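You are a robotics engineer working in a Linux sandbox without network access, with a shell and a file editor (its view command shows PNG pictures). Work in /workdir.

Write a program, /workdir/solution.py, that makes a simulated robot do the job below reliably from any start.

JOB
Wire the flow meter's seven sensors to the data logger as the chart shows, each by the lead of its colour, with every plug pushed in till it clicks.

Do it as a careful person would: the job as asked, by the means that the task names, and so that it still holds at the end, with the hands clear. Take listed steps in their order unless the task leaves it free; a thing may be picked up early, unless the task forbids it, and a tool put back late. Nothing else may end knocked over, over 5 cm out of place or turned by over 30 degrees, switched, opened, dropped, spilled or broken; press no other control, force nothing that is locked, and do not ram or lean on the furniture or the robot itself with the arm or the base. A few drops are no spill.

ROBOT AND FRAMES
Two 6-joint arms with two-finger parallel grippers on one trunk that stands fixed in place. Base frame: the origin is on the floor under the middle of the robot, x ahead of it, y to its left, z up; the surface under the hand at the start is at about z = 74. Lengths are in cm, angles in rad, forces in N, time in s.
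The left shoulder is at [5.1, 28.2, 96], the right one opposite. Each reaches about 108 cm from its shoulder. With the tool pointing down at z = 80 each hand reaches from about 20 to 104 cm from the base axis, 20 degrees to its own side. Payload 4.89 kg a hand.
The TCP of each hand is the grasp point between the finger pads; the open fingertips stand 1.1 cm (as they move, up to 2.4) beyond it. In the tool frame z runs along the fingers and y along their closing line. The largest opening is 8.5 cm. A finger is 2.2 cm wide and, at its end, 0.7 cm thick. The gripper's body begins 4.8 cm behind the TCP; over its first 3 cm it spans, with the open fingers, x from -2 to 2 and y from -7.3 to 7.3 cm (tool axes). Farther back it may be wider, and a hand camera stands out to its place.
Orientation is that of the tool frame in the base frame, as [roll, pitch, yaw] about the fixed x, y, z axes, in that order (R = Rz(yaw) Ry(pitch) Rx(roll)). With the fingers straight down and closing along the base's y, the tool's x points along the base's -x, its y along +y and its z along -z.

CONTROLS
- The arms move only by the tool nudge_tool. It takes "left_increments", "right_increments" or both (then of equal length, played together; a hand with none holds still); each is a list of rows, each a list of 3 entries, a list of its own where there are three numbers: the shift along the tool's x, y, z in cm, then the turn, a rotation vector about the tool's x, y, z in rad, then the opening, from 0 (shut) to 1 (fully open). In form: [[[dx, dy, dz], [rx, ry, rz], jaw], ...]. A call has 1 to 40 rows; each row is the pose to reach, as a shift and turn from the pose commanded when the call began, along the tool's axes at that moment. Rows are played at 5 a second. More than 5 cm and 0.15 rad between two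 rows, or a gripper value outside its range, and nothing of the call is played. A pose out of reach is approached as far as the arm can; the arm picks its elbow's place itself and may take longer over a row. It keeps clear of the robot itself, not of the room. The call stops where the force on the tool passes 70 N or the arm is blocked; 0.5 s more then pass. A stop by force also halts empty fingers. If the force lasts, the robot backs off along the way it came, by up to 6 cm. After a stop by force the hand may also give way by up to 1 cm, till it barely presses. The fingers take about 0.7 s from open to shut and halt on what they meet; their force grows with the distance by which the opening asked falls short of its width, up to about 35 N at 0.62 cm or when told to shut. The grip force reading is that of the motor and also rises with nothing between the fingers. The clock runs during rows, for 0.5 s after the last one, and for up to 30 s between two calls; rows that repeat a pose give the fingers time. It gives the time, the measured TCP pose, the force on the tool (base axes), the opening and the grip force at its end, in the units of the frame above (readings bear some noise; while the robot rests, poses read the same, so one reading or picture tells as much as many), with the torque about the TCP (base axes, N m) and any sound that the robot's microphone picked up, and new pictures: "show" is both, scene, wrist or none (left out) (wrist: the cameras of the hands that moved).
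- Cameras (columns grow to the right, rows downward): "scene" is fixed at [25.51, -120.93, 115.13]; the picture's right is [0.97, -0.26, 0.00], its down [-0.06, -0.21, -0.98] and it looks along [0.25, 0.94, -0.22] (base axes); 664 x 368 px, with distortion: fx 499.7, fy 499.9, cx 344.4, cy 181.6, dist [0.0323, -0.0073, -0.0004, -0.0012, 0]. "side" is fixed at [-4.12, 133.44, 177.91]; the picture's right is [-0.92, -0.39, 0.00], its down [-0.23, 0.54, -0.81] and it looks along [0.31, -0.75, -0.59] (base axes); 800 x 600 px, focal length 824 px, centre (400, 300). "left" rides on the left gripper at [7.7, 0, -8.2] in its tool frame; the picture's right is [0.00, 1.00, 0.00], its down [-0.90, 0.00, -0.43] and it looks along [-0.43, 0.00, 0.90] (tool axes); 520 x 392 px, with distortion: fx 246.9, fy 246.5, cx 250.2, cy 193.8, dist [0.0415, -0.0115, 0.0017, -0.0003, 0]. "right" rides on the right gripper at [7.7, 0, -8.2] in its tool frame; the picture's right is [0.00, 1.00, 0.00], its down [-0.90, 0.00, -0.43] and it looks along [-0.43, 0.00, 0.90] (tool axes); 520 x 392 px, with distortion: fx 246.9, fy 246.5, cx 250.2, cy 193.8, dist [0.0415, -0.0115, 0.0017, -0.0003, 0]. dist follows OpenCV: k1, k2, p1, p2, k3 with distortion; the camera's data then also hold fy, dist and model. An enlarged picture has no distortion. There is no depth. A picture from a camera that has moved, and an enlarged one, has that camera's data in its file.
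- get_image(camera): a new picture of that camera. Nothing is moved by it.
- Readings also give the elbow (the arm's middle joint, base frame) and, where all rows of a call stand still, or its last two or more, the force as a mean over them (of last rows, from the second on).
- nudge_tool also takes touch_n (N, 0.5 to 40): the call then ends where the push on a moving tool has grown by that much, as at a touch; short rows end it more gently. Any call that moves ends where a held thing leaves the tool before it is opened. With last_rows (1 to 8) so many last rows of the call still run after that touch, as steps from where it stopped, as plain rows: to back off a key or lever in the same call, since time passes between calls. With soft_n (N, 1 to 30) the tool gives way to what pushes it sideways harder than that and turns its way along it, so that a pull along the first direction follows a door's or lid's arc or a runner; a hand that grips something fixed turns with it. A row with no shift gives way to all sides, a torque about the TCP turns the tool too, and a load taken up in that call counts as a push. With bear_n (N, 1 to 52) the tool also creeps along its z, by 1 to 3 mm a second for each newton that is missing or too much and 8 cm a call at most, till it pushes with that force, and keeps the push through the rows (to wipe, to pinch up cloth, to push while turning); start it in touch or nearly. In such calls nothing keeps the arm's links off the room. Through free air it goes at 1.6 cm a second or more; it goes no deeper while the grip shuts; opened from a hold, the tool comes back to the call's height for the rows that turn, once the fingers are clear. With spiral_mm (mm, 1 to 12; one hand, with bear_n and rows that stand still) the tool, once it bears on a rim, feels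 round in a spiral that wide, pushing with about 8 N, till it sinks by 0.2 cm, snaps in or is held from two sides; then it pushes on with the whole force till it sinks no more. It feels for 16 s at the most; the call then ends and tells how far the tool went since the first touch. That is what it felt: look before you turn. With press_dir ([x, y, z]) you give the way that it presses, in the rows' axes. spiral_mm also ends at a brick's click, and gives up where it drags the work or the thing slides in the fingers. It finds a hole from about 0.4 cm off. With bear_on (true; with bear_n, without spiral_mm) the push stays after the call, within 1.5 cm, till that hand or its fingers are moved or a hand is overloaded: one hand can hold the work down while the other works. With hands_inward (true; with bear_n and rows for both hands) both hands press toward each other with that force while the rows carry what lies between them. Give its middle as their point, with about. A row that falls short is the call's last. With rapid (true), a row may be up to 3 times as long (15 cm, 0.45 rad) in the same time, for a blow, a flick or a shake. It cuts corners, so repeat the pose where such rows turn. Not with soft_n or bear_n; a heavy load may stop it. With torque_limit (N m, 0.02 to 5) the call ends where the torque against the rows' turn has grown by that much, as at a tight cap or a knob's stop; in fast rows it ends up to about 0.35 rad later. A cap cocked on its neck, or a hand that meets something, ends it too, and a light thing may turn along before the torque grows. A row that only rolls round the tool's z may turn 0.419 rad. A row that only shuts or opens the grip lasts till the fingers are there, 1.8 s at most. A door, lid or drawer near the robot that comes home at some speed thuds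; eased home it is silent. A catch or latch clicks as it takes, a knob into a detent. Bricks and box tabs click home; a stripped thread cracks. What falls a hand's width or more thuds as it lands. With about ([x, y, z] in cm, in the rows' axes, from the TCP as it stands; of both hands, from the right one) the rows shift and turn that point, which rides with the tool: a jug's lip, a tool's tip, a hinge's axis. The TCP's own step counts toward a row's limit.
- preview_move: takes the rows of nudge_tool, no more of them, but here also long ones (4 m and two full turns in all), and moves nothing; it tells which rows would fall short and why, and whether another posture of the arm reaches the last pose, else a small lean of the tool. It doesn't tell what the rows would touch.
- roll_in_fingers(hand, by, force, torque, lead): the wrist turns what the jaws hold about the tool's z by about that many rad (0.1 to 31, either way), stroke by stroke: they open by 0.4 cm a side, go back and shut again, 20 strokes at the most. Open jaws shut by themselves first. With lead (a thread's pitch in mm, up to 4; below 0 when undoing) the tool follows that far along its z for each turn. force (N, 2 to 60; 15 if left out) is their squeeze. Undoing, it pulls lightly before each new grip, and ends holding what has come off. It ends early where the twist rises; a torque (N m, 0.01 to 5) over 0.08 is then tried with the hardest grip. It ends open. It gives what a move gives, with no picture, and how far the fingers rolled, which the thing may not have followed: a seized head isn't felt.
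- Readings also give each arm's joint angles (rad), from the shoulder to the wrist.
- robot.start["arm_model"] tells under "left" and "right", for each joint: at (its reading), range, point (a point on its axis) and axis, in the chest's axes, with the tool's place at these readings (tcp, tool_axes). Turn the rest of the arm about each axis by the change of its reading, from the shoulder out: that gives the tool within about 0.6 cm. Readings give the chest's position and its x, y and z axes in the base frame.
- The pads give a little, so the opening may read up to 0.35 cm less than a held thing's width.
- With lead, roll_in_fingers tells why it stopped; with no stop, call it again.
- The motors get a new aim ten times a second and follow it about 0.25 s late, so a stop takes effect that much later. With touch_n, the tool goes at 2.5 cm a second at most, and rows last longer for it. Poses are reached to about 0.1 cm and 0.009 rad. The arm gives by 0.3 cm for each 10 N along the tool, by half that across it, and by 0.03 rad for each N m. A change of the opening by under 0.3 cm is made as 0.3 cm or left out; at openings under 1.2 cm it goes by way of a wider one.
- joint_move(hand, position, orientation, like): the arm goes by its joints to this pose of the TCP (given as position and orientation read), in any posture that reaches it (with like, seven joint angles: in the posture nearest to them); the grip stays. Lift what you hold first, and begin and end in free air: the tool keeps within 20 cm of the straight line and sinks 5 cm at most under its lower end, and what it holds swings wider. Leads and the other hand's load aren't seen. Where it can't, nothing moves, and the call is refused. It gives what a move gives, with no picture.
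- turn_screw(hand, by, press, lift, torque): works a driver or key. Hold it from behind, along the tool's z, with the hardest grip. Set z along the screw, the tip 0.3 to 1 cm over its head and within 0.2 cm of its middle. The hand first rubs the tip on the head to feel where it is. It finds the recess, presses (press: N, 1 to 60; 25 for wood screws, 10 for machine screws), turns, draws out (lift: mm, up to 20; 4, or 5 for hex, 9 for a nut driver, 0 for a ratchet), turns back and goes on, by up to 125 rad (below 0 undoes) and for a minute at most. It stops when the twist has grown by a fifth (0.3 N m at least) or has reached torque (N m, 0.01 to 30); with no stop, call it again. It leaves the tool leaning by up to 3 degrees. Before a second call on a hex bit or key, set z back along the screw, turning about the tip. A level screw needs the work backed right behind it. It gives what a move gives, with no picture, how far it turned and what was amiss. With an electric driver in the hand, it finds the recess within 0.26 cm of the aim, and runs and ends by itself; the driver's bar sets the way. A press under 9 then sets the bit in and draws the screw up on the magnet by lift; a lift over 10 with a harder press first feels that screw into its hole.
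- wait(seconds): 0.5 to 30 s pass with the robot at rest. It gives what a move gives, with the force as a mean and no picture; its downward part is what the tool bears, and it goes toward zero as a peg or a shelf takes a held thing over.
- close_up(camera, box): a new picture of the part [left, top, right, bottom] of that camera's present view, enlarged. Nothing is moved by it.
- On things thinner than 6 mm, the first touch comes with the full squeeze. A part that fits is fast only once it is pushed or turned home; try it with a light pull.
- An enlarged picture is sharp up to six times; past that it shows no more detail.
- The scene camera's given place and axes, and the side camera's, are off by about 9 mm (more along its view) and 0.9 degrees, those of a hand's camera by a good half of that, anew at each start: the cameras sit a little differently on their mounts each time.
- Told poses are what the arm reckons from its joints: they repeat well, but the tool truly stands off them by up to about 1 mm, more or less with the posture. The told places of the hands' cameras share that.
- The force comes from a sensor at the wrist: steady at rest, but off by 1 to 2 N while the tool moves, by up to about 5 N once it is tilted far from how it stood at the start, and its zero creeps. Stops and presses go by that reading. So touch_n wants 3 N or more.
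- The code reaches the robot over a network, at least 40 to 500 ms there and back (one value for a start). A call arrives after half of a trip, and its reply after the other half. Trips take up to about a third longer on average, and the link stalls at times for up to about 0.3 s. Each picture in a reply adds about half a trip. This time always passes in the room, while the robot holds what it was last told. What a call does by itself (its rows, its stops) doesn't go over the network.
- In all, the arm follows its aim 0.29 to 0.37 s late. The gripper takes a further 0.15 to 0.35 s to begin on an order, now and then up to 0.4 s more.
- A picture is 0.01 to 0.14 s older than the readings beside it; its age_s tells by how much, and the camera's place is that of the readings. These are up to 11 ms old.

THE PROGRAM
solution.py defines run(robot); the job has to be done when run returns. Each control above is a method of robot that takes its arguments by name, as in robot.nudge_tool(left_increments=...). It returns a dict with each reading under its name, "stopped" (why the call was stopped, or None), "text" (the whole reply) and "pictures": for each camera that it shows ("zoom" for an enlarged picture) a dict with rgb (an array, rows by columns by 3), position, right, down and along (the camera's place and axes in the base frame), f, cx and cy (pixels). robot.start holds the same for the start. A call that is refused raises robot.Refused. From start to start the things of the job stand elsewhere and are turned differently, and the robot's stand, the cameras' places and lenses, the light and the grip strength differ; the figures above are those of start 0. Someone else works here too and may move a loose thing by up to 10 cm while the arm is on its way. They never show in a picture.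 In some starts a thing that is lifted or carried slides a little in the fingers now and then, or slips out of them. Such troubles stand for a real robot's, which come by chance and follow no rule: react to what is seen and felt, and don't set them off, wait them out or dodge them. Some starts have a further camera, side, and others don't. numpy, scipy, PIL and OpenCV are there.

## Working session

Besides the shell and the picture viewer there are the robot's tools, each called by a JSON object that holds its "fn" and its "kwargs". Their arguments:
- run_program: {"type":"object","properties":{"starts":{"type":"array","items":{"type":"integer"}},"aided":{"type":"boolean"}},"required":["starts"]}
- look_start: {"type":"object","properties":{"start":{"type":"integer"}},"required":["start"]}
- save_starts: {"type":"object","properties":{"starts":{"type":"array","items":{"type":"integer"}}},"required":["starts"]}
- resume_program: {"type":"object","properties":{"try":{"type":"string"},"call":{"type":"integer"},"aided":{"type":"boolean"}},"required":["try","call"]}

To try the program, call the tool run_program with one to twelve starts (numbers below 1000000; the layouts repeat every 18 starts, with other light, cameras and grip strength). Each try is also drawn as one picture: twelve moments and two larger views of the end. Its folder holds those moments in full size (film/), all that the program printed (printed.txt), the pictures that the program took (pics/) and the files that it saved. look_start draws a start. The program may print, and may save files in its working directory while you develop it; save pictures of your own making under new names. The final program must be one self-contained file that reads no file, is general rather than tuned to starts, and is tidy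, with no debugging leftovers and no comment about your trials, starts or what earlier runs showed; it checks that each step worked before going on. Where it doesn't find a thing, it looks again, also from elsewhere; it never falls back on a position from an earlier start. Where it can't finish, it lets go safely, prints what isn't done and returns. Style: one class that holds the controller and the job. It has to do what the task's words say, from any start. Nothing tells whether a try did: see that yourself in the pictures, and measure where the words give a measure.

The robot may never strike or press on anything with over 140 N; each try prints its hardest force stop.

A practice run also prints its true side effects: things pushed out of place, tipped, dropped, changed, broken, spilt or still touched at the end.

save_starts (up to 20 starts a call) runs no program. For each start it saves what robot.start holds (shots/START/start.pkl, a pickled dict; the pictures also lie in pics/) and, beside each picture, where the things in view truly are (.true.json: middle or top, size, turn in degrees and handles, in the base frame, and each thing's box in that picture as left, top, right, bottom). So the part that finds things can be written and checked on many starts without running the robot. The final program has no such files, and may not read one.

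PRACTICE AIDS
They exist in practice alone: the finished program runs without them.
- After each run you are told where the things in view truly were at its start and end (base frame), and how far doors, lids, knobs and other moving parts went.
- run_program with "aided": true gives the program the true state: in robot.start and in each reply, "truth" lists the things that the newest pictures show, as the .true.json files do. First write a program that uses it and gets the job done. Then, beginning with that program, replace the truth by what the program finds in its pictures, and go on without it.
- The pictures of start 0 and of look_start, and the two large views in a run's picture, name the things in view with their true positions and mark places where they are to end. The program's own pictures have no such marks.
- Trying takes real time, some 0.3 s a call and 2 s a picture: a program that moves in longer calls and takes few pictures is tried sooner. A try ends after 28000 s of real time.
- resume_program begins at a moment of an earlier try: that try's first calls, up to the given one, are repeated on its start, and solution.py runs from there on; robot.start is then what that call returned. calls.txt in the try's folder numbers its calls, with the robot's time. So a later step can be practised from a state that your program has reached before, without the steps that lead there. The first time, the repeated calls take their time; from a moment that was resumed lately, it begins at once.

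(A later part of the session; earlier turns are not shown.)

```bash
cd /workdir/dev; cat p3_sock.py p4_move.py p5_read.py
```

```text
    # ------------------------------------------------------------- sockets

    def match_socket(self, view, guess, yaw, search):
        """The middle of a socket near a guess, in the upright plane across the
        bearing yaw, and how well it matches."""
        step = 0.04
        span = np.arange(-1.2, 1.21, step)
        radius = np.hypot(*np.meshgrid(span, span))
        pattern = np.float32(np.select([radius < 0.3, radius < 0.39, radius < SOCKET_RADIUS], [0.15, 0.7, 0.25], 1.0))
        blur = max(0.04, 0.9 * np.linalg.norm(guess - view.place) / view.focal[0])
        pattern = cv2.GaussianBlur(pattern, (0, 0), blur / step)
        shifts = int(search / step)
        wide = np.arange(-shifts, len(span) + shifts) * step + span[0]
        across = self.heading(yaw + np.pi / 2)
        points = self.grid(guess, across, UP, wide, wide)
        layers = self.layers(view)
        scores = cv2.matchTemplate(self.sample(view, layers["grey"], points), pattern, cv2.TM_CCOEFF_NORMED)
        row, column = np.unravel_index(scores[1:-1, 1:-1].argmax(), np.subtract(scores.shape, 2))
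        near = scores[row:row + 3, column:column + 3]
        fine = [np.clip((a - c) / (2 * min(a - 2 * b + c, -1e-9)), -1, 1) for a, b, c in (near[1], near[:, 1])]
        middle = guess + step * ((column + 1 + fine[0] - shifts) * across + (row + 1 + fine[1] - shifts) * UP)
        seen = self.sample(view, layers["seen"], self.grid(middle, across, UP, span[::6], span[::6])).min()
        return middle, near[1, 1] * (seen > 0.9)

    def find_row(self, view, count, pitch):
        """The row of so many sockets at this spacing in a view, or None."""
        grey = self.layers(view)["grey"]
        spots = grey < 0.62 * cv2.morphologyEx(grey, cv2.MORPH_CLOSE, np.ones((27, 27)))
        _, _, stats, centres = cv2.connectedComponentsWithStats(np.uint8(spots))
        centres = centres[(stats[:, 4] > 12) & (stats[:, 2:4].max(1) < 45)]
        if len(centres) < count:
            return None
        guesses = self.on_plane(view, centres, UP * (TABLE + SOCKET_HEIGHT))
        ahead = (guesses - view.place) @ view.axes[:, 2]
        matches = [self.match_socket(view, guess, 0.0, 0.4) for guess in guesses[(ahead > 8) & (ahead < 60)]]
        points = np.array([middle for middle, score in matches if score > 0.75]).reshape(-1, 3)
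        if len(points) < count:
            return None
        points = self.on_plane(view, self.project(view, points), UP * (TABLE + SOCKET_HEIGHT))
        for first in points:
            for last in points:
                stride = (last - first) / (count - 1)
                if stride[1] < 0.7 * pitch or abs(np.linalg.norm(stride) / pitch - 1) > 0.05:
                    continue
                wanted = first + np.arange(-1, count + 1)[:, None] * stride
                there = np.linalg.norm(wanted[:, None] - points, axis=2).min(1) < 0.6
                if there[1:-1].all() and not there[[0, -1]].any():
                    yaw = np.arctan2(stride[1], stride[0]) - np.pi / 2
                    return Record(count=count, pitch=np.linalg.norm(stride), middle=(first + last) / 2, yaw=yaw)
        return None

    def sockets(self, row):
        """The sockets of a row, from the left as the robot faces them."""
        places = ((row.count - 1) / 2 - np.arange(row.count)) * row.pitch
        return row.middle + places[:, None] * self.heading(row.yaw + np.pi / 2)

    def calibrate(self, hand, views):
        """Finds how a hand's camera sits on its mount and where its row of sockets
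        is, from views of the row. Tells whether the views agree."""
        row = self.rows[hand]

        def apply(p):
            row.middle, row.yaw, row.pitch = p[6:9].copy(), p[9], p[10]
            self.mount[hand] = p[:6].copy()
            for view in views:
                self.mounted(view, p[:6])

        def misfit(p):
            apply(p)
            places = self.sockets(row)
            errors = [(self.project(view, places[which]) - pixels).ravel() for view, which, pixels in sightings]
            beliefs = [p[:3] / 0.5, p[3:6] / 0.01, [(p[8] - TABLE - SOCKET_HEIGHT) / 0.05, (p[10] - ROWS[hand][1]) / 0.01]]
            return np.concatenate([np.concatenate(errors) / 0.5, *beliefs])

        p = np.array([*self.mount[hand], *row.middle, row.yaw, row.pitch])
        for search in (1.8, 0.5):
            sightings = []
            for view in views:
                matches = [self.match_socket(view, place, row.yaw, search) for place in self.sockets(row)]
                which = [k for k, (_, score) in enumerate(matches) if score > 0.75]
                if len(which) >= 3:
                    sightings.append((view, which, self.project(view, [matches[k][0] for k in which])))
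            if len(sightings) < 3:
                return False
            p = optimize.least_squares(misfit, p, loss="soft_l1", x_scale=[1] * 3 + [0.02] * 3 + [1] * 3 + [0.02] * 2).x
            error = 0.5 * np.median(np.abs(misfit(p)[:-8]))
        self.note("calib", hand, p.round(3), error, [len(w) for _, w, _ in sightings])  # DEV
        return error < 0.8

    # -------------------------------------------------------------- motion

    def __init__(self, robot):
        self.robot = robot
        self.state = robot.start
        self.opening = {hand: FULL_OPENING for hand in HANDS}
        self.mount = {hand: np.zeros(6) for hand in HANDS}
        self.calibrated = False
        self.rows = {}
        self.targets = {}
        self.seated = {hand: {} for hand in HANDS}  # colour: whether its plug has clicked
        self.tried = {hand: {colour: [] for colour in COLOURS} for hand in HANDS}
        self.pressed_again = set()
        self.clicks = 0
        self.first_view = {hand: self.view_of(hand, self.state["pictures"][hand]) for hand in HANDS}

    def pose(self, hand):
        axes = Rotation.from_euler("xyz", self.state[hand + "_orientation"]).as_matrix()
        return np.array(self.state[hand + "_position"], float), axes

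    def send(self, hand, rows, **options):
        """Plays rows for a hand, and listens for a plug's click."""
        self.state = self.robot.nudge_tool(**{hand + "_increments": rows}, **options)
        self.clicks += "snap" in str(self.state.get("heard"))
        self.trace([hand])  # DEV

    @staticmethod
    def arm_bearing(hand, place):
        """The bearing of a hand at this place when its wrist is in the middle of its range."""
        return np.arctan2(place[1] - OUTWARD[hand] * SHOULDER[1], place[0] - SHOULDER[0])

    def angles(self, hand, pose):
        """The yaw, lean and roll of a pose, the yaw within half a turn of the arm's bearing."""
        yaw, roll, rise = Rotation.from_matrix(pose[1] * (-1, 1, -1)).as_euler("ZXY")
        bearing = self.arm_bearing(hand, pose[0])
        return np.array([bearing + self.wrap(yaw - bearing), -rise, roll])

    def path(self, hand, route, step, turn):
        """The poses, a row apart, that lead along a route without passing the wrist's stop."""
        stops = [np.append(pose[0], self.angles(hand, pose)) for pose in (self.pose(hand), *route)]
        poses = []
        for start, end in zip(stops, stops[1:]):
            count = int(max(np.linalg.norm((end - start)[:3]) / step, np.linalg.norm((end - start)[3:]) / turn)) + 1
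            poses += [(between[:3], self.attitude(*between[3:])) for between in np.linspace(start, end, count + 1)[1:]]
        return poses

    def move(self, hand, route, step=3.5, turn=0.13, **options):
        """Takes a hand through a list of (place, axes). Tells whether it arrived."""
        path = self.path(hand, route, step, turn)
        while path:
            place, axes = self.pose(hand)
            rows = []
            while path and len(rows) < 40 and (not rows or np.linalg.norm(rows[-1][1]) < 2.8):
                goal = path.pop(0)
                spin = Rotation.from_matrix(axes.T @ goal[1]).as_rotvec()
                rows.append([((goal[0] - place) @ axes).tolist(), spin.tolist(), self.opening[hand] / FULL_OPENING])
            self.send(hand, rows, **options)
            if self.state["stopped"] or not self.arrived(hand, goal):
                return False
        return True

    def arrived(self, hand, goal):
        place, axes = self.pose(hand)
        return np.linalg.norm(place - goal[0]) < 0.7 and Rotation.from_matrix(axes.T @ goal[1]).magnitude() < 0.08

    def look(self, hand, points=None):
        """A new view from a hand's camera; given points, an enlarged one that holds them all."""
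        if points is None:
            view = self.view_of(hand, self.robot.get_image(camera=hand)["pictures"][hand])
        else:
            whole = self.camera(hand)
            size = np.array(whole.rgb.shape[1::-1], float)
            pixels = self.project(whole, points)
            extent = size * np.clip((np.ptp(pixels, axis=0) / size).max(), 1 / 6, 1)
            corner = np.clip((pixels.min(0) + pixels.max(0) - extent) / 2, 0, size - extent)
            box = [int(value) for value in (*corner, *(corner + extent))]
            view = self.view_of(hand, self.robot.close_up(camera=hand, box=box)["pictures"]["zoom"])
        self.keep(view)  # DEV
        return view

    def camera(self, hand, pose=None):
        """The view that a hand's camera has at its present pose or another, without the picture."""
        view = Record(**vars(self.first_view[hand]))
        (start, start_axes), (place, axes) = view.pose, pose or self.pose(hand)
        view.told_place = place + axes @ start_axes.T @ (view.told_place - start)
        view.told_axes = axes @ start_axes.T @ view.told_axes
        return self.mounted(view, self.mount[hand])

    def pose_to_see(self, hand, target, distance, axes):
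        """The pose with these axes that has the target in the middle of the hand's picture."""
        camera = self.camera(hand, (np.zeros(3), axes))
        return target - camera.place - distance * camera.axes[:, 2], axes

    # ---------------------------------------------------- labels and chart

    def face_patch(self, view, image, row, socket, half_width, low, high):
        """What an image of the view shows on a device's face above a socket, seen square on."""
        right = -self.heading(row.yaw + np.pi / 2)
        points = self.grid(socket, right, UP, np.arange(-half_width, half_width, 0.04), np.arange(high, low, -0.04))
        return self.sample(view, image, points)

    def read_labels(self, view):
        """The meter's socket for each colour, from the labels above them, or None."""
        row, image = self.rows["left"], self.balanced(view.rgb) / 255
        tints = [self.face_patch(view, image, row, socket, 1.4, 1.2, 1.9).mean((0, 1)) for socket in self.sockets(row)]
        hue, saturation, _ = cv2.cvtColor(np.float32([tints]), cv2.COLOR_RGB2HSV)[0].T
        doubt = [np.abs((hue - wanted + 180) % 360 - 180) / 25 + (saturation < 0.16) for wanted in HUES.values()]
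        doubt = np.array([*doubt, saturation / 0.16])
        colours, sockets = optimize.linear_sum_assignment(doubt)
        self.note("labels", doubt[colours, sockets], saturation)  # DEV
        return dict(zip(COLOURS, sockets)) if doubt[colours, sockets].max() < 1 else None

    @staticmethod
    def glyph(patch):
        """The shape of the numeral in the middle of a grey patch, as a unit vector."""
        paper, darkest = np.percentile(patch, (75, 2))
        ink = np.clip((paper - patch) / max(paper - darkest, 0.05), 0, 1)
        count, _, stats, centres = cv2.connectedComponentsWithStats(np.uint8(ink > 0.5))
        height, width = patch.shape
        blots = [k for k in range(1, count) if 0.3 * height < stats[k, 3] < height and stats[k, 2] < 0.8 * width]
        if not blots:
            return np.zeros(16 * 24)
        left, top, wide, high, _ = stats[min(blots, key=lambda k: abs(centres[k, 0] - width / 2))]
        shape = cv2.resize(ink[top:top + high, left:left + wide], (16, 24), interpolation=cv2.INTER_AREA)
        shape = cv2.GaussianBlur(shape, (0, 0), 1.0).ravel()
        shape -= shape.mean()
        return shape / max(np.linalg.norm(shape), 1e-6)

    def read_numerals(self, view):
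        """The shapes of the numerals above the logger's sockets."""
        row, grey = self.rows["right"], self.layers(view)["grey"]
        return np.array([self.glyph(self.face_patch(view, grey, row, socket, 1.5, 1.2, 4.6)) for socket in self.sockets(row)])

    def find_bars(self, view):
        """The chart's coloured bars from the top down, each with its colour and the
        pixels of its left and right ends, or None."""
        ahead = view.place + 30 * view.axes[:, 2]
        origin, right, down = self.project(view, ahead - np.array([[0, 0, 0], [0, 1, 0], UP]))
        right, down = right - origin, down - origin
        hue, saturation, _ = cv2.split(cv2.cvtColor(cv2.blur(self.balanced(view.rgb), (5, 1)) / 255, cv2.COLOR_RGB2HSV))
        found = {}
        for colour, wanted in HUES.items():
            mask = (np.abs((hue - wanted + 180) % 360 - 180) < (12 if wanted < 90 else 25)) & (saturation > 0.24)
            mask = cv2.morphologyEx(cv2.morphologyEx(np.uint8(mask), cv2.MORPH_OPEN, np.ones((2, 2))), cv2.MORPH_CLOSE, np.ones((5, 31)))
            found[colour] = []
            for contour in cv2.findContours(mask, cv2.RETR_EXTERNAL, cv2.CHAIN_APPROX_NONE)[0]:
                box = cv2.boxPoints(cv2.minAreaRect(contour))
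                across, along = sorted((box[1] - box[0], box[2] - box[1]), key=np.linalg.norm)
                length, height = np.linalg.norm(along), np.linalg.norm(across)
                if length > 35 and 4 < length / max(height, 1) < 20 and cv2.contourArea(contour) > 0.55 * length * height:
                    along = along * np.sign(along @ right)
                    found[colour].append(Record(colour=colour, ends=box.mean(0) + np.outer((-0.5, 0.5), along)))
        if not all(found.values()):
            return None

        def spread(bar, other):
            return np.linalg.norm(bar.ends - other.ends, axis=1).sum() / np.linalg.norm(np.diff(bar.ends, axis=0))

        stacks = [[min(bars, key=lambda bar: spread(seed, bar)) for bars in found.values()] for seed in found["green"]]
        stack = min(stacks, key=lambda bars: sum(spread(bars[0], bar) for bar in bars))
        return sorted(stack, key=lambda bar: bar.ends.mean(0) @ down)

    def read_chart(self, view, numerals):
        """The logger's socket for each colour, how well the worst numeral matches,
        and the pixels that bound the numerals and bars; None where no chart is seen."""
        bars = self.find_bars(view)
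        if bars is None:
            return None
        pixels = np.vstack([bar.ends for bar in bars])
        cell = self.grid(np.zeros(2), np.array([1.0, 0]), np.array([0, 1.0]), np.arange(1.08, 1.4, 0.004), np.arange(-0.46, 0.46, 0.014))
        readings = []
        for white in range(len(COLOURS)):
            lines = [line for line in range(len(COLOURS)) if line != white]
            places = np.float32([(end, line) for line in lines for end in (0, 1)])
            homography = cv2.findHomography(places, pixels)[0]
            spacing = np.linalg.norm(pixels[0] - pixels[-2]) / 6
            if homography is None or np.abs(cv2.perspectiveTransform(places[None], homography) - pixels).mean() > 0.08 * spacing:
                continue
            cells = [cv2.perspectiveTransform(cell + (0, line), homography).astype(np.float32) for line in (*lines, white)]
            shapes = [self.glyph(cv2.remap(self.layers(view)["grey"], points, None, cv2.INTER_CUBIC)) for points in cells]
            likeness = shapes @ numerals.T
            lines, sockets = optimize.linear_sum_assignment(-likeness)
            bounds = cv2.perspectiveTransform(np.float32([[(-0.1, -1), (1.5, -1), (-0.1, 7), (1.5, 7)]]), homography)[0]
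            readings.append(Record(sockets=dict(zip([bar.colour for bar in bars] + ["white"], sockets)), bounds=bounds,
                                   match=likeness[lines, sockets].min(), plain=(likeness.argmax(1) == sockets).all()))
        return max(readings, key=lambda reading: reading.match, default=None)
```

```bash
cd /workdir/dev; cat p6_hold.py p6_room.py
```

```text
    # ------------------------------------------------- the plug in the hand

    @staticmethod
    def edge_probes(edges, depths):
        """Points across edges of a plug, at these depths outside them, as (along, left, up);
        and whether the outside is the brighter (1), the darker (-1) or either (0)."""
        points, senses = [], []
        for along, radius, first, last, sense in edges:
            for turn in np.outer((-1, 1), np.linspace(first, last, 5)).ravel():
                points.append([(along, (radius + d) * np.sin(turn), (radius + d) * np.cos(turn)) for d in depths])
                senses.append(sense)
        return np.array(points), np.array(senses)

    @staticmethod
    def contrast(steps, senses):
        """How strong steps in colour are, in the sense that each should have."""
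        return np.where(senses > 0, steps.max(-1), np.where(senses < 0, -steps.min(-1), np.abs(steps).max(-1)))

    def see_held(self, view, middle, axis):
        """The middle and axis of the plug between the fingers, in the tool's axes, from
        its edges in an enlarged view, and how clear these edges are from 0 to 1."""
        place, axes = view.pose
        eye = Record(**dict(vars(view), place=(view.place - place) @ axes, axes=axes.T @ view.axes))
        pivot = middle + BOOT[1][0] * axis
        sight = (pivot - eye.place) / np.linalg.norm(pivot - eye.place)
        ways = np.array([np.cross(sight, (0, 1, 0)), (0, 1, 0), sight])
        image = cv2.GaussianBlur(view.rgb.astype(np.float32), (0, 0), 1.0)
        shades = np.log(image + 12)

        def placed(poses, points):
            """Points of the plug for poses of (across the sight, aside, away, pitch, yaw)."""
            turns = np.column_stack([np.arctan2(axis[2], -axis[0]) + poses[:, 3], poses[:, 4]])
            turned = Rotation.from_euler("YZ", turns).as_matrix() * (-1, 1, -1)
            return (pivot + poses[:, :3] @ ways)[:, None] + (points.reshape(-1, 3) - (BOOT[1][0], 0, 0)) @ turned.transpose(0, 2, 1)

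        def search(start, edges, depth, *spans):
            points, senses = self.edge_probes(edges, (depth, -depth))
            poses = start + np.stack(np.meshgrid(*[np.linspace(-reach, reach, count) for reach, count in spans]), -1).reshape(-1, 5)
            values = self.sample(eye, shades, placed(poses, points))
            clarity = np.tanh(self.contrast(values[:, 0::2] - values[:, 1::2], senses) / 0.35).mean(1)
            best = np.argmax(clarity - 0.05 * poses[:, 2] ** 2 - 0.1 * poses[:, 3] ** 2)
            return poses[best], clarity[best]

        def refine(start):
            depths = np.linspace(-0.064, 0.064, 17)
            points, senses = self.edge_probes(PLUG_EDGES, depths)
            lines = placed(start[None], points).reshape(points.shape)
            strength = np.maximum(self.contrast(np.gradient(self.sample(eye, image, lines), axis=1), senses[:, None]), 0)
            crest = np.maximum(strength - 0.6 * strength.max(1, keepdims=True), 0) + 1e-6
            pixels = self.project(eye, lines)
            found = (pixels * crest[..., None]).sum(1) / crest.sum(1, keepdims=True)
            normals = pixels[:, -1] - pixels[:, 0]
            normals *= (np.tanh(strength.max(1) / 3) / np.linalg.norm(normals, axis=1))[:, None]

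            def misfit(p):
                errors = ((self.project(eye, placed(p[None], points[:, 8]))[0] - found) * normals).sum(1)
                return np.append(errors / 0.7, p[2] / 0.25)

            return optimize.least_squares(misfit, start, loss="cauchy", x_scale=(1, 1, 5, 1, 1)).x

        boot = [edge for edge in PLUG_EDGES if edge[4]]
        pose, _ = search(np.zeros(5), boot, 0.08, (1.0, 35), (0.24, 7), (0.6, 3), (0.4, 3), (0.12, 3))
        pose, _ = search(pose, boot, 0.05, (0.06, 5), (0.06, 5), (0.3, 5), (0.3, 5), (0.1, 5))
        pose, _ = search(pose * (1, 1, 0, 0, 1), PLUG_EDGES, 0.03, (0.06, 7), (0, 1), (0.9, 13), (0.6, 49), (0, 1))
        pose = refine(refine(pose))
        middle, ahead = placed(pose[None], np.array([(0, 0, 0), (1, 0, 0)]))[0]
        return middle, ahead - middle, search(pose, PLUG_EDGES[:-2], 0.04, *[(0, 1)] * 5)[1]

    # ------------------------------------------------------- room to work

    def in_row(self, row, points):
        """Points as (behind a row's face, left of its middle, above the table)."""
        return (points - row.middle) @ Rotation.from_euler("z", row.yaw).as_matrix() + SOCKET_HEIGHT * UP

    def from_row(self, row, points):
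        return row.middle + (np.asarray(points) - SOCKET_HEIGHT * UP) @ Rotation.from_euler("z", row.yaw).as_matrix().T

    def socket(self, hand, colour):
        return self.sockets(self.rows[hand])[self.targets[hand][colour]]

    def bodies(self):
        """The devices and the plugs in them, as (row, low corner, high corner)."""
        for hand, row in self.rows.items():
            for low, high in BODIES[hand]:
                yield row, np.array(low), np.array(high)
            for colour in self.seated[hand]:
                mouth = self.in_row(row, self.socket(hand, colour))
                yield row, mouth - (4.2, 0.8, 0.8), mouth + (0, 0.8, 0.8)

    def in_sight(self, view, points):
        """Which of a grid of points no device or seated plug hides from a view."""
        coarse = points[::3, ::3]
        clear = np.ones(coarse.shape[:2], bool)
        for row, low, high in self.bodies():
            eye = self.in_row(row, view.place)
            way = self.in_row(row, coarse) - eye + 1e-9
            meets = np.array([(low - eye) / way, (high - eye) / way])
            clear &= meets.min(0).max(-1) > np.minimum(meets.max(0).min(-1), 1)
        return clear.repeat(3, 0).repeat(3, 1)[:points.shape[0], :points.shape[1]]

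    @staticmethod
    def finger_reach(opening):
        """How far the fingertips stand beyond the TCP."""
        return 2.45 - 1.35 * (opening / FULL_OPENING) ** 3

    def clearance(self, pose, opening):
        """The gap between a hand at this pose and the devices with their plugs."""
        half = opening / 2
        heights = np.arange(0, 14.1, 0.5)
        steps = (0, 3.6, 4.2, 6.5, 9, 11)
        wide = np.interp(heights, steps, (half + 0.7, half + 0.9, half + 2.05, min(half + 4.05, 7.3), min(6.1 + 0.3 * half, 7.3), 6.4))
        thick = np.interp(heights, steps, (1.1, 1.1, 1.4, 1.75, 2.0, 3.8))
        rim = np.vstack([self.corners((-1, 1), np.linspace(-1, 1, 41), (1,)), self.corners(np.linspace(-1, 1, 11), (-1, 1), (1,))])
        points = [rim * size for size in zip(thick, wide, self.finger_reach(opening) - heights)]
        points.append(self.corners(np.linspace(3, 10, 6), np.linspace(-3, 3, 5), (-6, -8.5, -11)))
        points = pose[0] + np.vstack(points) @ pose[1].T
        gaps = []
        for row, low, high in self.bodies():
            local = self.in_row(row, points)
            out = np.maximum(low - local, local - high)
            gaps.append((np.linalg.norm(np.maximum(out, 0), axis=1) + np.minimum(out.max(1), 0)).min())
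        return min(gaps)

    def clutter_layer(self, view, colour):
        """How far each pixel shows something of another lead."""
        layers = self.layers(view)
        return np.clip(sum(layers[other] for other in COLOURS if other != colour), 0, 1) * layers["seen"]

    def clutter(self, view, layer, point, yaw, height, sides):
        """How much of other leads shows under the fingers' width at a point, from 0 to 1."""
        points = self.grid(np.append(point[:2], TABLE + height), self.heading(yaw), self.heading(yaw + np.pi / 2),
                           np.arange(-1.3, 1.31, 0.2), np.r_[-sides[::-1], sides])
        return float(cv2.blur(self.sample(view, layer, points), (4, 3)).max())

    def obstacles(self, plug):
        """What stands up from the table round a plug, as discs of (x, y, radius):
        the other plugs, and the cords that hang from the seated ones."""
        along = np.arange(-2.4, 2.7, 0.4)
        radii = np.interp(along, (-2.4, -1.3, -1.2, 1.6, 1.7), (0.3, 0.5, PLUG_RADIUS, PLUG_RADIUS, 0.3))
        discs = [np.column_stack([(other.middle + np.outer(along, self.heading(other.yaw)))[:, :2], radii]) for other in plug.others]
        view, layers = plug.view, self.layers(plug.view)
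        yaw = self.rows[view.hand].yaw
        out, aside = np.arange(4.2, 13, 0.2), np.arange(-9, 9.1, 0.2)
        height = np.interp(np.hypot(*np.meshgrid(out, aside)), *HANGING_CORD)
        for colour in self.seated[view.hand]:
            points = self.grid(self.socket(view.hand, colour), -self.heading(yaw), self.heading(yaw + np.pi / 2), out, aside)
            points[..., 2] = TABLE + height
            blobs, _ = ndimage.label((self.sample(view, layers[colour] * layers["seen"], points) > 0.6) & self.in_sight(view, points))
            cord = (blobs > 0) & (np.bincount(blobs.ravel())[blobs] > 28)
            discs.append(points[cord & (height > 1.2)] * (1, 1, 0) + (0, 0, 0.1))
        return np.vstack([np.zeros((0, 3)), *discs])

    @staticmethod
    def crowding(grasp, obstacles):
        """How far obstacles reach into the room that the fingers need, up to a limit."""
        local = np.abs((obstacles[:, :2] - grasp.tip[:2]) @ Rotation.from_euler("z", grasp.yaw).as_matrix()[:2, :2])
        out = local - (1.1, grasp.opening / 2 + 0.7)
        gaps = np.linalg.norm(np.maximum(out, 0), axis=1) + np.minimum(out.max(1), 0) - obstacles[:, 2]
        return min(0.15 - gaps.min(initial=0.15), 0.6)

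    # ------------------------------------------------------ ways to grasp

    def grasp(self, kind, point, bearing, cost=0.0, turn=0.0, lean=0.0, roll=0.0, gap=0.1, opening=2.2, behind=0.0, back=0.0):
        """A grasp of a lead at a point that is so far behind its plug's middle: the hand turned off
        the lead's bearing by turn and set back by back, the closed fingertips a gap above the table."""
        yaw = self.wrap(bearing + turn)
        axes = self.attitude(yaw, lean, roll)
        tip = point - back * self.heading(yaw)
        tip[2] = TABLE + gap + 1.1 * abs(np.sin(lean)) + (opening / 2 + 0.7) * abs(np.sin(roll))
        middle = np.append(point[:2], TABLE + PLUG_RADIUS) + behind * self.heading(bearing)
        return Record(kind=kind, pose=(tip - self.finger_reach(0) * axes[:, 2], axes), tip=tip, yaw=yaw, turn=turn, lean=lean,
                      opening=opening, behind=behind, middle=middle, axis=self.heading(bearing),
                      cost=cost + 3 * abs(roll))

    def grasps(self, plug, shunned):
        """The ways to take a plug. A full or shallow grasp of the barrel serves to push it home.
        The others only serve to shift it: by its boot, its cord or, beside a device, its two ends."""
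        view, middle, yaw = plug.view, plug.middle, plug.yaw
        layer = self.clutter_layer(view, plug.colour)
        beside = self.clutter(view, layer, middle, yaw, 0.3, np.arange(0.8, 1.9, 0.1))
        across = self.clutter(view, layer, middle, yaw, 1.5, np.arange(0.05, 0.4, 0.1))
        for roll in (0, -0.14, 0.14):
            yield self.grasp("full", middle, yaw, 6 * beside + 4 * across, lean=LEAN, roll=roll)
        yield self.grasp("shallow", middle, yaw, 2.0 + 4 * across, lean=0.08, gap=0.45)
        for skew in (0, -0.25, 0.25, -0.5, 0.5):
            for lean in (0, 0.2):
                for back in (0, 0.7):
                    yield self.grasp("reversed", middle, yaw, 3.5 + 4 * abs(skew) + 2 * lean + back + 4 * across, np.pi + skew,
                                     lean, gap=0.45 - lean, opening=2.2 + 2.4 * abs(skew), back=back)
        boot = middle - 2.6 * self.heading(yaw)
        over_boot = self.clutter(view, layer, boot, yaw, 1.0, np.arange(0.05, 0.4, 0.1))
        for turn in (0, np.pi):
            yield self.grasp("boot", boot, yaw, 3.6 + 4 * over_boot, turn, gap=0.42, opening=1.6, behind=2.6)
        for behind, point, bearing in self.follow_cord(plug):
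            cost = 3.8 + 0.2 * abs(behind - 4 - 3 * shunned.count("cord"))
            cost += 8 * self.clutter(view, layer, point, bearing, 0.3, np.arange(0.05, 1.6, 0.1))
            for turn in (0, np.pi):
                for roll in (0, -0.12, 0.12):
                    yield self.grasp("cord", point, bearing, cost + 3 * abs(roll), turn, roll=roll, gap=-0.1 - abs(roll) / 2,
                                     opening=1.5, behind=behind)
        for skew in (0, -0.15, 0.15, -0.3, 0.3):
            for lean in (0.1, 0.17, 0.25):
                for back in (0, 0.3, 0.6, 0.85):
                    for turn in (-np.pi / 2, np.pi / 2):
                        yield self.grasp("ends", middle, yaw, 3.7 + 4 * abs(skew) + 4 * lean + back + 4 * across, turn + skew,
                                         lean, gap=1.0 - 1.7 * lean, opening=5.0, back=back)

    def best_grasp(self, plug, shunned):
        """The best way to take a plug, with kinds that have failed on it shunned; or None."""
        grasps = list(self.grasps(plug, shunned))
        obstacles = self.obstacles(plug)
        for grasp in grasps:
            grasp.twist = abs(self.wrap(grasp.yaw - self.arm_bearing(plug.view.hand, grasp.tip)))
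            grasp.cost += 12 * self.crowding(grasp, obstacles) + 3 * max(0, grasp.twist - 2.4) + 3 * shunned.count(grasp.kind)
        for grasp in sorted(grasps, key=lambda g: g.cost):
            if grasp.twist < MOST_TWIST and self.clearance(grasp.pose, grasp.opening) > (0.12 if grasp.kind == "ends" else 0.3):
                return grasp
        return None

    def covers(self, hand, colour, middle):
        """Whether a lead seated on this side would come to lie over a plug at middle."""
        row = self.rows[hand]
        behind, left, _ = self.in_row(row, middle) - self.in_row(row, self.socket(hand, colour))
        return behind > -22 and left * OUTWARD[hand] < (6.5 if behind > -9 else 3.0)

    def slack(self, hand, plug):
        """The length of lead that would bow out too far toward the table's front edge once this plug is seated."""
        row = self.rows[hand]
        behind, left, _ = self.in_row(row, plug.middle) - self.in_row(row, self.socket(hand, plug.colour))
        return left * OUTWARD[hand] - 0.8 * behind - 27

    def free_spot(self, hand, plug, before, outward):
        """A clear place near a plug to lay it down, as its middle and bearing: at least so far outward of
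        it, within its lead's reach, and out of the way of the leads that are to be seated before it."""
        row, side = self.rows[hand], OUTWARD[hand]
        layer = self.clutter_layer(plug.view, plug.colour)
        layer = np.maximum(layer, 0.5 * (1 - self.layers(plug.view)["seen"]))
        yaw = side * np.clip(side * plug.yaw if abs(plug.yaw) < 2 else 2, 0.0, 1.7)
        left = self.in_row(row, plug.middle)[1]
        spots = self.from_row(row, self.corners(np.arange(-19, -5.9, 0.5), left + side * np.arange(outward, max(14.1, outward + 6)), (PLUG_RADIUS,)))
        anchors = [self.socket(other, plug.colour) for other in HANDS if plug.colour in self.seated[other]]
        along, aside = np.arange(-2.4, 2.7, 0.25), np.arange(-3, 3.1, 0.2)
        weight = np.interp(np.abs(aside), (2.0, 3.0), (1.0, 0.1))[:, None]

        def cost(spot):
            patch = self.grid(spot - 0.45 * UP, self.heading(yaw), self.heading(yaw + np.pi / 2), along, aside)
            crowd = (self.sample(plug.view, layer, patch, 0.5) * weight).mean()
            stretch = sum(max(0, np.linalg.norm(spot - anchor) - max(50, np.linalg.norm(plug.middle - anchor) - 1)) for anchor in anchors)
            return 100 * crowd + 2 * stretch + 0.1 * np.linalg.norm(spot - plug.middle) + 3 * sum(self.covers(hand, c, spot) for c in before)

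        for spot in sorted(spots, key=cost):
            if self.clearance(self.grasp("full", spot, yaw, lean=LEAN).pose, 2.2) > 1.0:
                return spot, yaw
        return self.from_row(row, (-14, left, PLUG_RADIUS)), yaw
```

```bash
cd /workdir/dev; cat p7_work.py
```

```text
    # ------------------------------------------------------- finding plugs

    def raised(self, pose, height):
        """A pose moved up or down till the closed fingertips are this high above the table."""
        place, axes = pose
        return place + (TABLE + height - (place + self.finger_reach(0) * axes[:, 2])[2]) * UP, axes

    def travel(self, hand, pose, opening):
        """Takes an empty hand to a pose by a way that clears the devices, feeling its way into a tight place."""
        self.opening[hand] = opening
        tight = self.clearance(pose, opening) < 1.0
        for height in (0, 10, 15):
            route = [max(end, self.raised(end, height), key=lambda p: p[0][2]) for end in (self.pose(hand), pose)]
            route += [] if tight else [pose]
            if min(self.clearance(step, opening) for step in self.path(hand, route, 2.0, 0.2)[1:]) > 1.0:
                break
        return self.move(hand, route) and (not tight or self.move(hand, [pose], step=0.5, touch_n=6))

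    def overview(self, hand, viewpoint):
        """A view of the table before a hand's device."""
        row = self.rows[hand]
        self.tag = "over"  # DEV
        place = self.from_row(row, (viewpoint[0], OUTWARD[hand] * viewpoint[1], 21))
        self.travel(hand, (place, self.attitude(row.yaw, -0.1)), FULL_OPENING)
        return self.look(hand)

    def loose_plugs(self, hand, colours):
        """Of each of these colours, the loose plug that belongs to a hand's side."""
        plugs = {}
        middle = np.mean([row.middle for row in self.rows.values()], 0)
        for count, viewpoint in enumerate(VIEWPOINTS):
            if len(plugs) == len(colours) or (plugs and count >= 3):
                break
            for plug in sorted(self.find_plugs(self.overview(hand, viewpoint)), key=lambda p: -OUTWARD[hand] * p.middle[1]):
                own_end = OUTWARD[hand] * (plug.middle[1] - middle[1] + 10 * np.sin(plug.yaw)) > 0
                if plug.colour in colours and (own_end or any(plug.colour in seated for seated in self.seated.values())):
                    plugs.setdefault(plug.colour, plug)
        return plugs

    def seen_again(self, view, plug):
        """A plug as a new view shows it, or None. Where it is half hidden but still in its place, the earlier sighting holds."""
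        seen = self.find_plugs(view, plug.middle, 14.0)
        fresh = min((p for p in seen if p.colour == plug.colour), key=lambda p: np.linalg.norm(p.middle - plug.middle), default=None)
        if fresh is None or (fresh.score < 1.0 and abs(self.wrap(fresh.yaw - plug.yaw)) > 0.6):
            barrel, _ = self.plug_match(view, self.plug_evidence(view, plug.colour), plug.middle, self.heading(plug.yaw))
            if barrel > -0.2:
                return plug
        if fresh:
            fresh.others += [other for other in plug.others if all(other.colour != p.colour for p in seen)]
        return fresh

    def hover(self, hand, plug, shunned):
        """Brings the hand over a plug and sees it afresh. Gives the plug and the grasp, or None."""
        self.tag = "hover"  # DEV
        grasp = self.best_grasp(plug, shunned)
        for _ in range(3):
            if grasp is None or not self.travel(hand, self.raised(grasp.pose, 6.0 + 1.4 * max(0, grasp.behind - 1)), grasp.opening):
                return None
            fresh = self.seen_again(self.look(hand), plug)
            if fresh is None:
                return (plug, grasp) if "unseen" in shunned else None
            plug, planned, grasp = fresh, grasp, self.best_grasp(fresh, shunned)
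            if grasp and np.linalg.norm(grasp.pose[0] - planned.pose[0]) < 1.5 and abs(self.wrap(grasp.yaw - planned.yaw)) < 0.4:
                return plug, grasp
        return (plug, grasp) if grasp and self.travel(hand, self.raised(grasp.pose, 6.0), grasp.opening) else None

    # ------------------------------------------------------- handling plugs

    def set_jaws(self, hand, opening):
        self.opening[hand] = opening
        return self.move(hand, [self.pose(hand)])

    def width(self, hand):
        return self.state[hand + "_gripper_width"]

    def pick(self, hand, colour, grasp):
        """Grasps a lead from above it. Gives how its plug lies in the hand, or None."""
        self.tag = "pick"  # DEV
        self.opening[hand] = grasp.opening
        self.move(hand, [self.raised(grasp.pose, 4.0), grasp.pose], step=0.35, touch_n=4)
        if self.pose(hand)[0][2] - grasp.pose[0][2] < 0.7 and self.set_jaws(hand, 0.0):
            place, axes = self.pose(hand)
            narrowest, widest = GRASP_WIDTHS[grasp.kind]
            if narrowest < self.width(hand) < widest:
                middle, axis = (grasp.middle - place) @ axes, grasp.axis @ axes
                if grasp.kind != "ends":
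                    middle[1] = axis[1] = 0.0
                return Record(colour=colour, middle=middle, axis=axis / np.linalg.norm(axis), grasp=grasp, width=self.width(hand))
        self.let_go(hand, grasp.opening)
        return None

    def let_go(self, hand, opening):
        """Opens the fingers and draws them up."""
        self.set_jaws(hand, max(opening, self.width(hand) + 0.7) if self.opening[hand] == 0 else opening)
        place, axes = self.pose(hand)
        self.move(hand, [self.raised((place - 1.5 * axes[:, 2], axes), 7.0)], step=1.2)

    def holds(self, hand, held):
        return self.width(hand) > 0.55 * held.width

    def check_hold(self, hand, held):
        """Measures anew how the plug lies in the fingers. Tells whether it is fit to be pushed."""
        place, axes = self.pose(hand)
        view = self.look(hand, place + (held.middle + self.corners((-3, 3), (-2, 2), (-1, 1))) @ axes.T)
        middle, axis, clarity = self.see_held(view, held.middle, held.axis)
        self.note("held", held.colour, held.middle, held.axis, "->", middle, axis, round(clarity, 2))  # DEV
        if clarity < 0.6:
            return False
        held.middle, held.axis = middle, axis
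        return abs(middle[0]) < 0.9 and middle[2] < 2.45 and -0.05 < axis[2] < 0.5

    def carry(self, hand, held, route):
        """Takes a held plug along a route, stopping at any tug. Tells whether it got there."""
        return self.move(hand, route, step=0.5, touch_n=12) and self.holds(hand, held)

    def lifting(self, hand, height):
        """A route that lifts a plug and draws it clear of the device."""
        row = self.rows[hand]
        place, axes = self.pose(hand)
        away = self.heading(row.yaw) * min(0.0, -5.5 - self.in_row(row, place)[0])
        return [(place + 0.1 * away + UP, axes), self.raised((place + 0.5 * away, axes), height), self.raised((place + away, axes), height)]

    def shift(self, hand, held, spot, yaw):
        """Lays the held plug down at a spot with this bearing, or else where the hand is stopped."""
        self.tag = "shift"  # DEV
        now, bearing = self.angles(hand, self.pose(hand))[0], self.arm_bearing(hand, spot)
        yaw = np.clip(now + self.wrap(yaw + held.grasp.turn - now), bearing - MOST_TWIST, bearing + MOST_TWIST)
        axes = self.attitude(yaw, held.grasp.lean)
        goal = spot - axes @ held.middle, axes
        for height in (min(2.5 + 0.7 * held.grasp.behind, CARRY_HEIGHT), CARRY_HEIGHT):
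            route = [*self.lifting(hand, height), self.raised(goal, height)]
            if min(self.clearance(step, held.width) for step in self.path(hand, route, 1.0, 0.2)[3:]) > 0.3:
                break
        self.carry(hand, held, route)
        self.set_down(hand, held.grasp.opening)

    def set_down(self, hand, opening):
        self.move(hand, [self.raised(self.pose(hand), 0.7)], step=0.4, touch_n=4)
        self.let_go(hand, opening)

    # ------------------------------------------------------- seating plugs

    def facing_socket(self, hand, held, gap):
        """The pose that has the held plug in line with its socket, the pin a gap before it."""
        row = self.rows[hand]
        axes = self.attitude(row.yaw, np.arcsin(held.axis[2]))
        mouth = self.socket(hand, held.colour) + PIN_SAG * UP
        return mouth - gap * self.heading(row.yaw) - axes @ (held.middle + PIN_END * held.axis), axes

    def bring(self, hand, held):
        """Carries a plug to its socket. It goes by the device's face, so that the slack of
        its lead does not push other leads toward the table's edge."""
        self.tag = "carry"  # DEV
        row = self.rows[hand]
        route = self.lifting(hand, CARRY_HEIGHT)
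        place, axes = route[-1]
        behind, left, _ = self.in_row(row, place)
        aside = np.clip(left - self.in_row(row, self.socket(hand, held.colour))[1], -3, 3)
        if behind < -7:
            route.append(self.raised((self.from_row(row, (-6, left - aside, 0)), axes), CARRY_HEIGHT + 3))
        route += [self.raised(self.facing_socket(hand, held, 2.5), CARRY_HEIGHT), self.facing_socket(hand, held, 1.5)]
        return self.carry(hand, held, route)

    def push(self, hand, force, **options):
        """Bears on the socket with the held plug."""
        self.send(hand, [[[0, 0, 0], [0, 0, 0], 0.0]] * 7, bear_n=force,
                  press_dir=(self.heading(self.rows[hand].yaw) @ self.pose(hand)[1]).tolist(), **options)

    def depth(self, hand, held):
        """How far the held plug's pin is in behind the device's face."""
        place, axes = self.pose(hand)
        return self.in_row(self.rows[hand], place + axes @ (held.middle + PIN_END * held.axis))[0]

    def press_home(self, hand, held, clicks):
        """Pushes the plug harder and harder, feeling for the hole where its pin does not go in, till there
        are more clicks than so many, and then once more to its stop. Tells whether it clicked."""
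        mouth = min(self.depth(hand, held), 0.1)
        for force in PUSHES:
            self.push(hand, force)
            self.note("pushed", held.colour, force, round(mouth, 2), round(self.depth(hand, held), 2), self.clicks > clicks)  # DEV
            if self.clicks == clicks and self.depth(hand, held) < mouth + 0.15:
                if force > PUSHES[0]:
                    break
                self.push(hand, 10, spiral_mm=6)
            if self.clicks > clicks:
                self.push(hand, max(force, PUSHES[1]))
                break
        self.push(hand, 4)
        return self.clicks > clicks

    def draw_back(self, hand, held):
        """Draws the held plug back from its socket. Tells whether it came."""
        self.move(hand, [self.facing_socket(hand, held, 1.5)], step=0.3, touch_n=30)
        return self.depth(hand, held) < -0.6

    def seat(self, hand, held):
        """Pushes the plug, held before its socket, home and lets go. Tells whether it stays in the socket."""
        for _ in range(3):
            self.tag = "held"  # DEV
            if not (self.holds(hand, held) and self.check_hold(hand, held)):
                return False
            if self.clearance(self.facing_socket(hand, held, -PIN_HOME), held.width) < 0.0:
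                self.note("no room")  # DEV
                return False
            self.tag = "push"  # DEV
            clicks = self.clicks
            self.move(hand, [self.facing_socket(hand, held, 0.7)], step=0.4, touch_n=8)
            self.move(hand, [self.facing_socket(hand, held, -0.9)], step=0.15, touch_n=4)
            clicked = self.press_home(hand, held, clicks)
            if not clicked:  # DEV
                self.tag = "miss"; self.look(hand, self.pose(hand)[0] + (held.middle + self.corners((-3, 3), (-2, 2), (-1, 1))) @ self.pose(hand)[1].T)  # DEV
            if clicked or not self.draw_back(hand, held):
                self.seated[hand][held.colour] = clicked
                self.let_go(hand, 2.3)
                return True
        return False

    def press_again(self, hand, colour):
        """Grips a plug that may not be home in its socket and pushes it once more.
        One that has not clicked even then is drawn out and seated anew."""
        self.tag = "anew"  # DEV
        held = Record(colour=colour, middle=np.array([-0.2, 0.0, 1.9]), axis=np.array([-np.cos(LEAN), 0.0, np.sin(LEAN)]), width=1.4)
        place, axes = self.facing_socket(hand, held, 0.2 - PIN_HOME)
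        clicked, clicks = self.seated[hand].pop(colour), self.clicks
        above = self.raised((place - self.heading(self.rows[hand].yaw), axes), CARRY_HEIGHT)
        reached = self.travel(hand, above, 2.6) and self.move(hand, [(place, axes)], step=0.3, touch_n=4)
        if reached and self.set_jaws(hand, 0.0) and self.holds(hand, held):
            self.push(hand, PUSHES[1 if clicked else -1])
            self.push(hand, 4)
            clicked = clicked or self.clicks > clicks
            if not clicked and self.draw_back(hand, held):
                if not self.seat(hand, held):
                    self.carry(hand, held, [self.facing_socket(hand, held, 7.0)])
                    self.set_down(hand, 2.3)
                return
        self.seated[hand][colour] = clicked
        self.let_go(hand, 2.6)

    def standing_out(self, hand, view, colour):
        """How far the plug of a colour stands out of its socket in a view, or None if it does not show there."""
        row = self.rows[hand]
        home = self.socket(hand, colour) - (PIN_END - PIN_HOME) * self.heading(row.yaw)
        evidence = self.plug_evidence(view, colour)
        middle, yaw = self.fit_plug(view, evidence, home, row.yaw)
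        barrel, boot = self.plug_match(view, evidence, middle, self.heading(yaw))
        out, aside, _ = self.in_row(row, home) - self.in_row(row, middle)
        self.note("stands", colour, round(out, 2), round(aside, 2), round(yaw - row.yaw, 2), round(barrel, 2), round(boot, 2))  # DEV
        return out if barrel > 0.15 and abs(aside) < 0.7 and abs(out) < 1.2 else None
```

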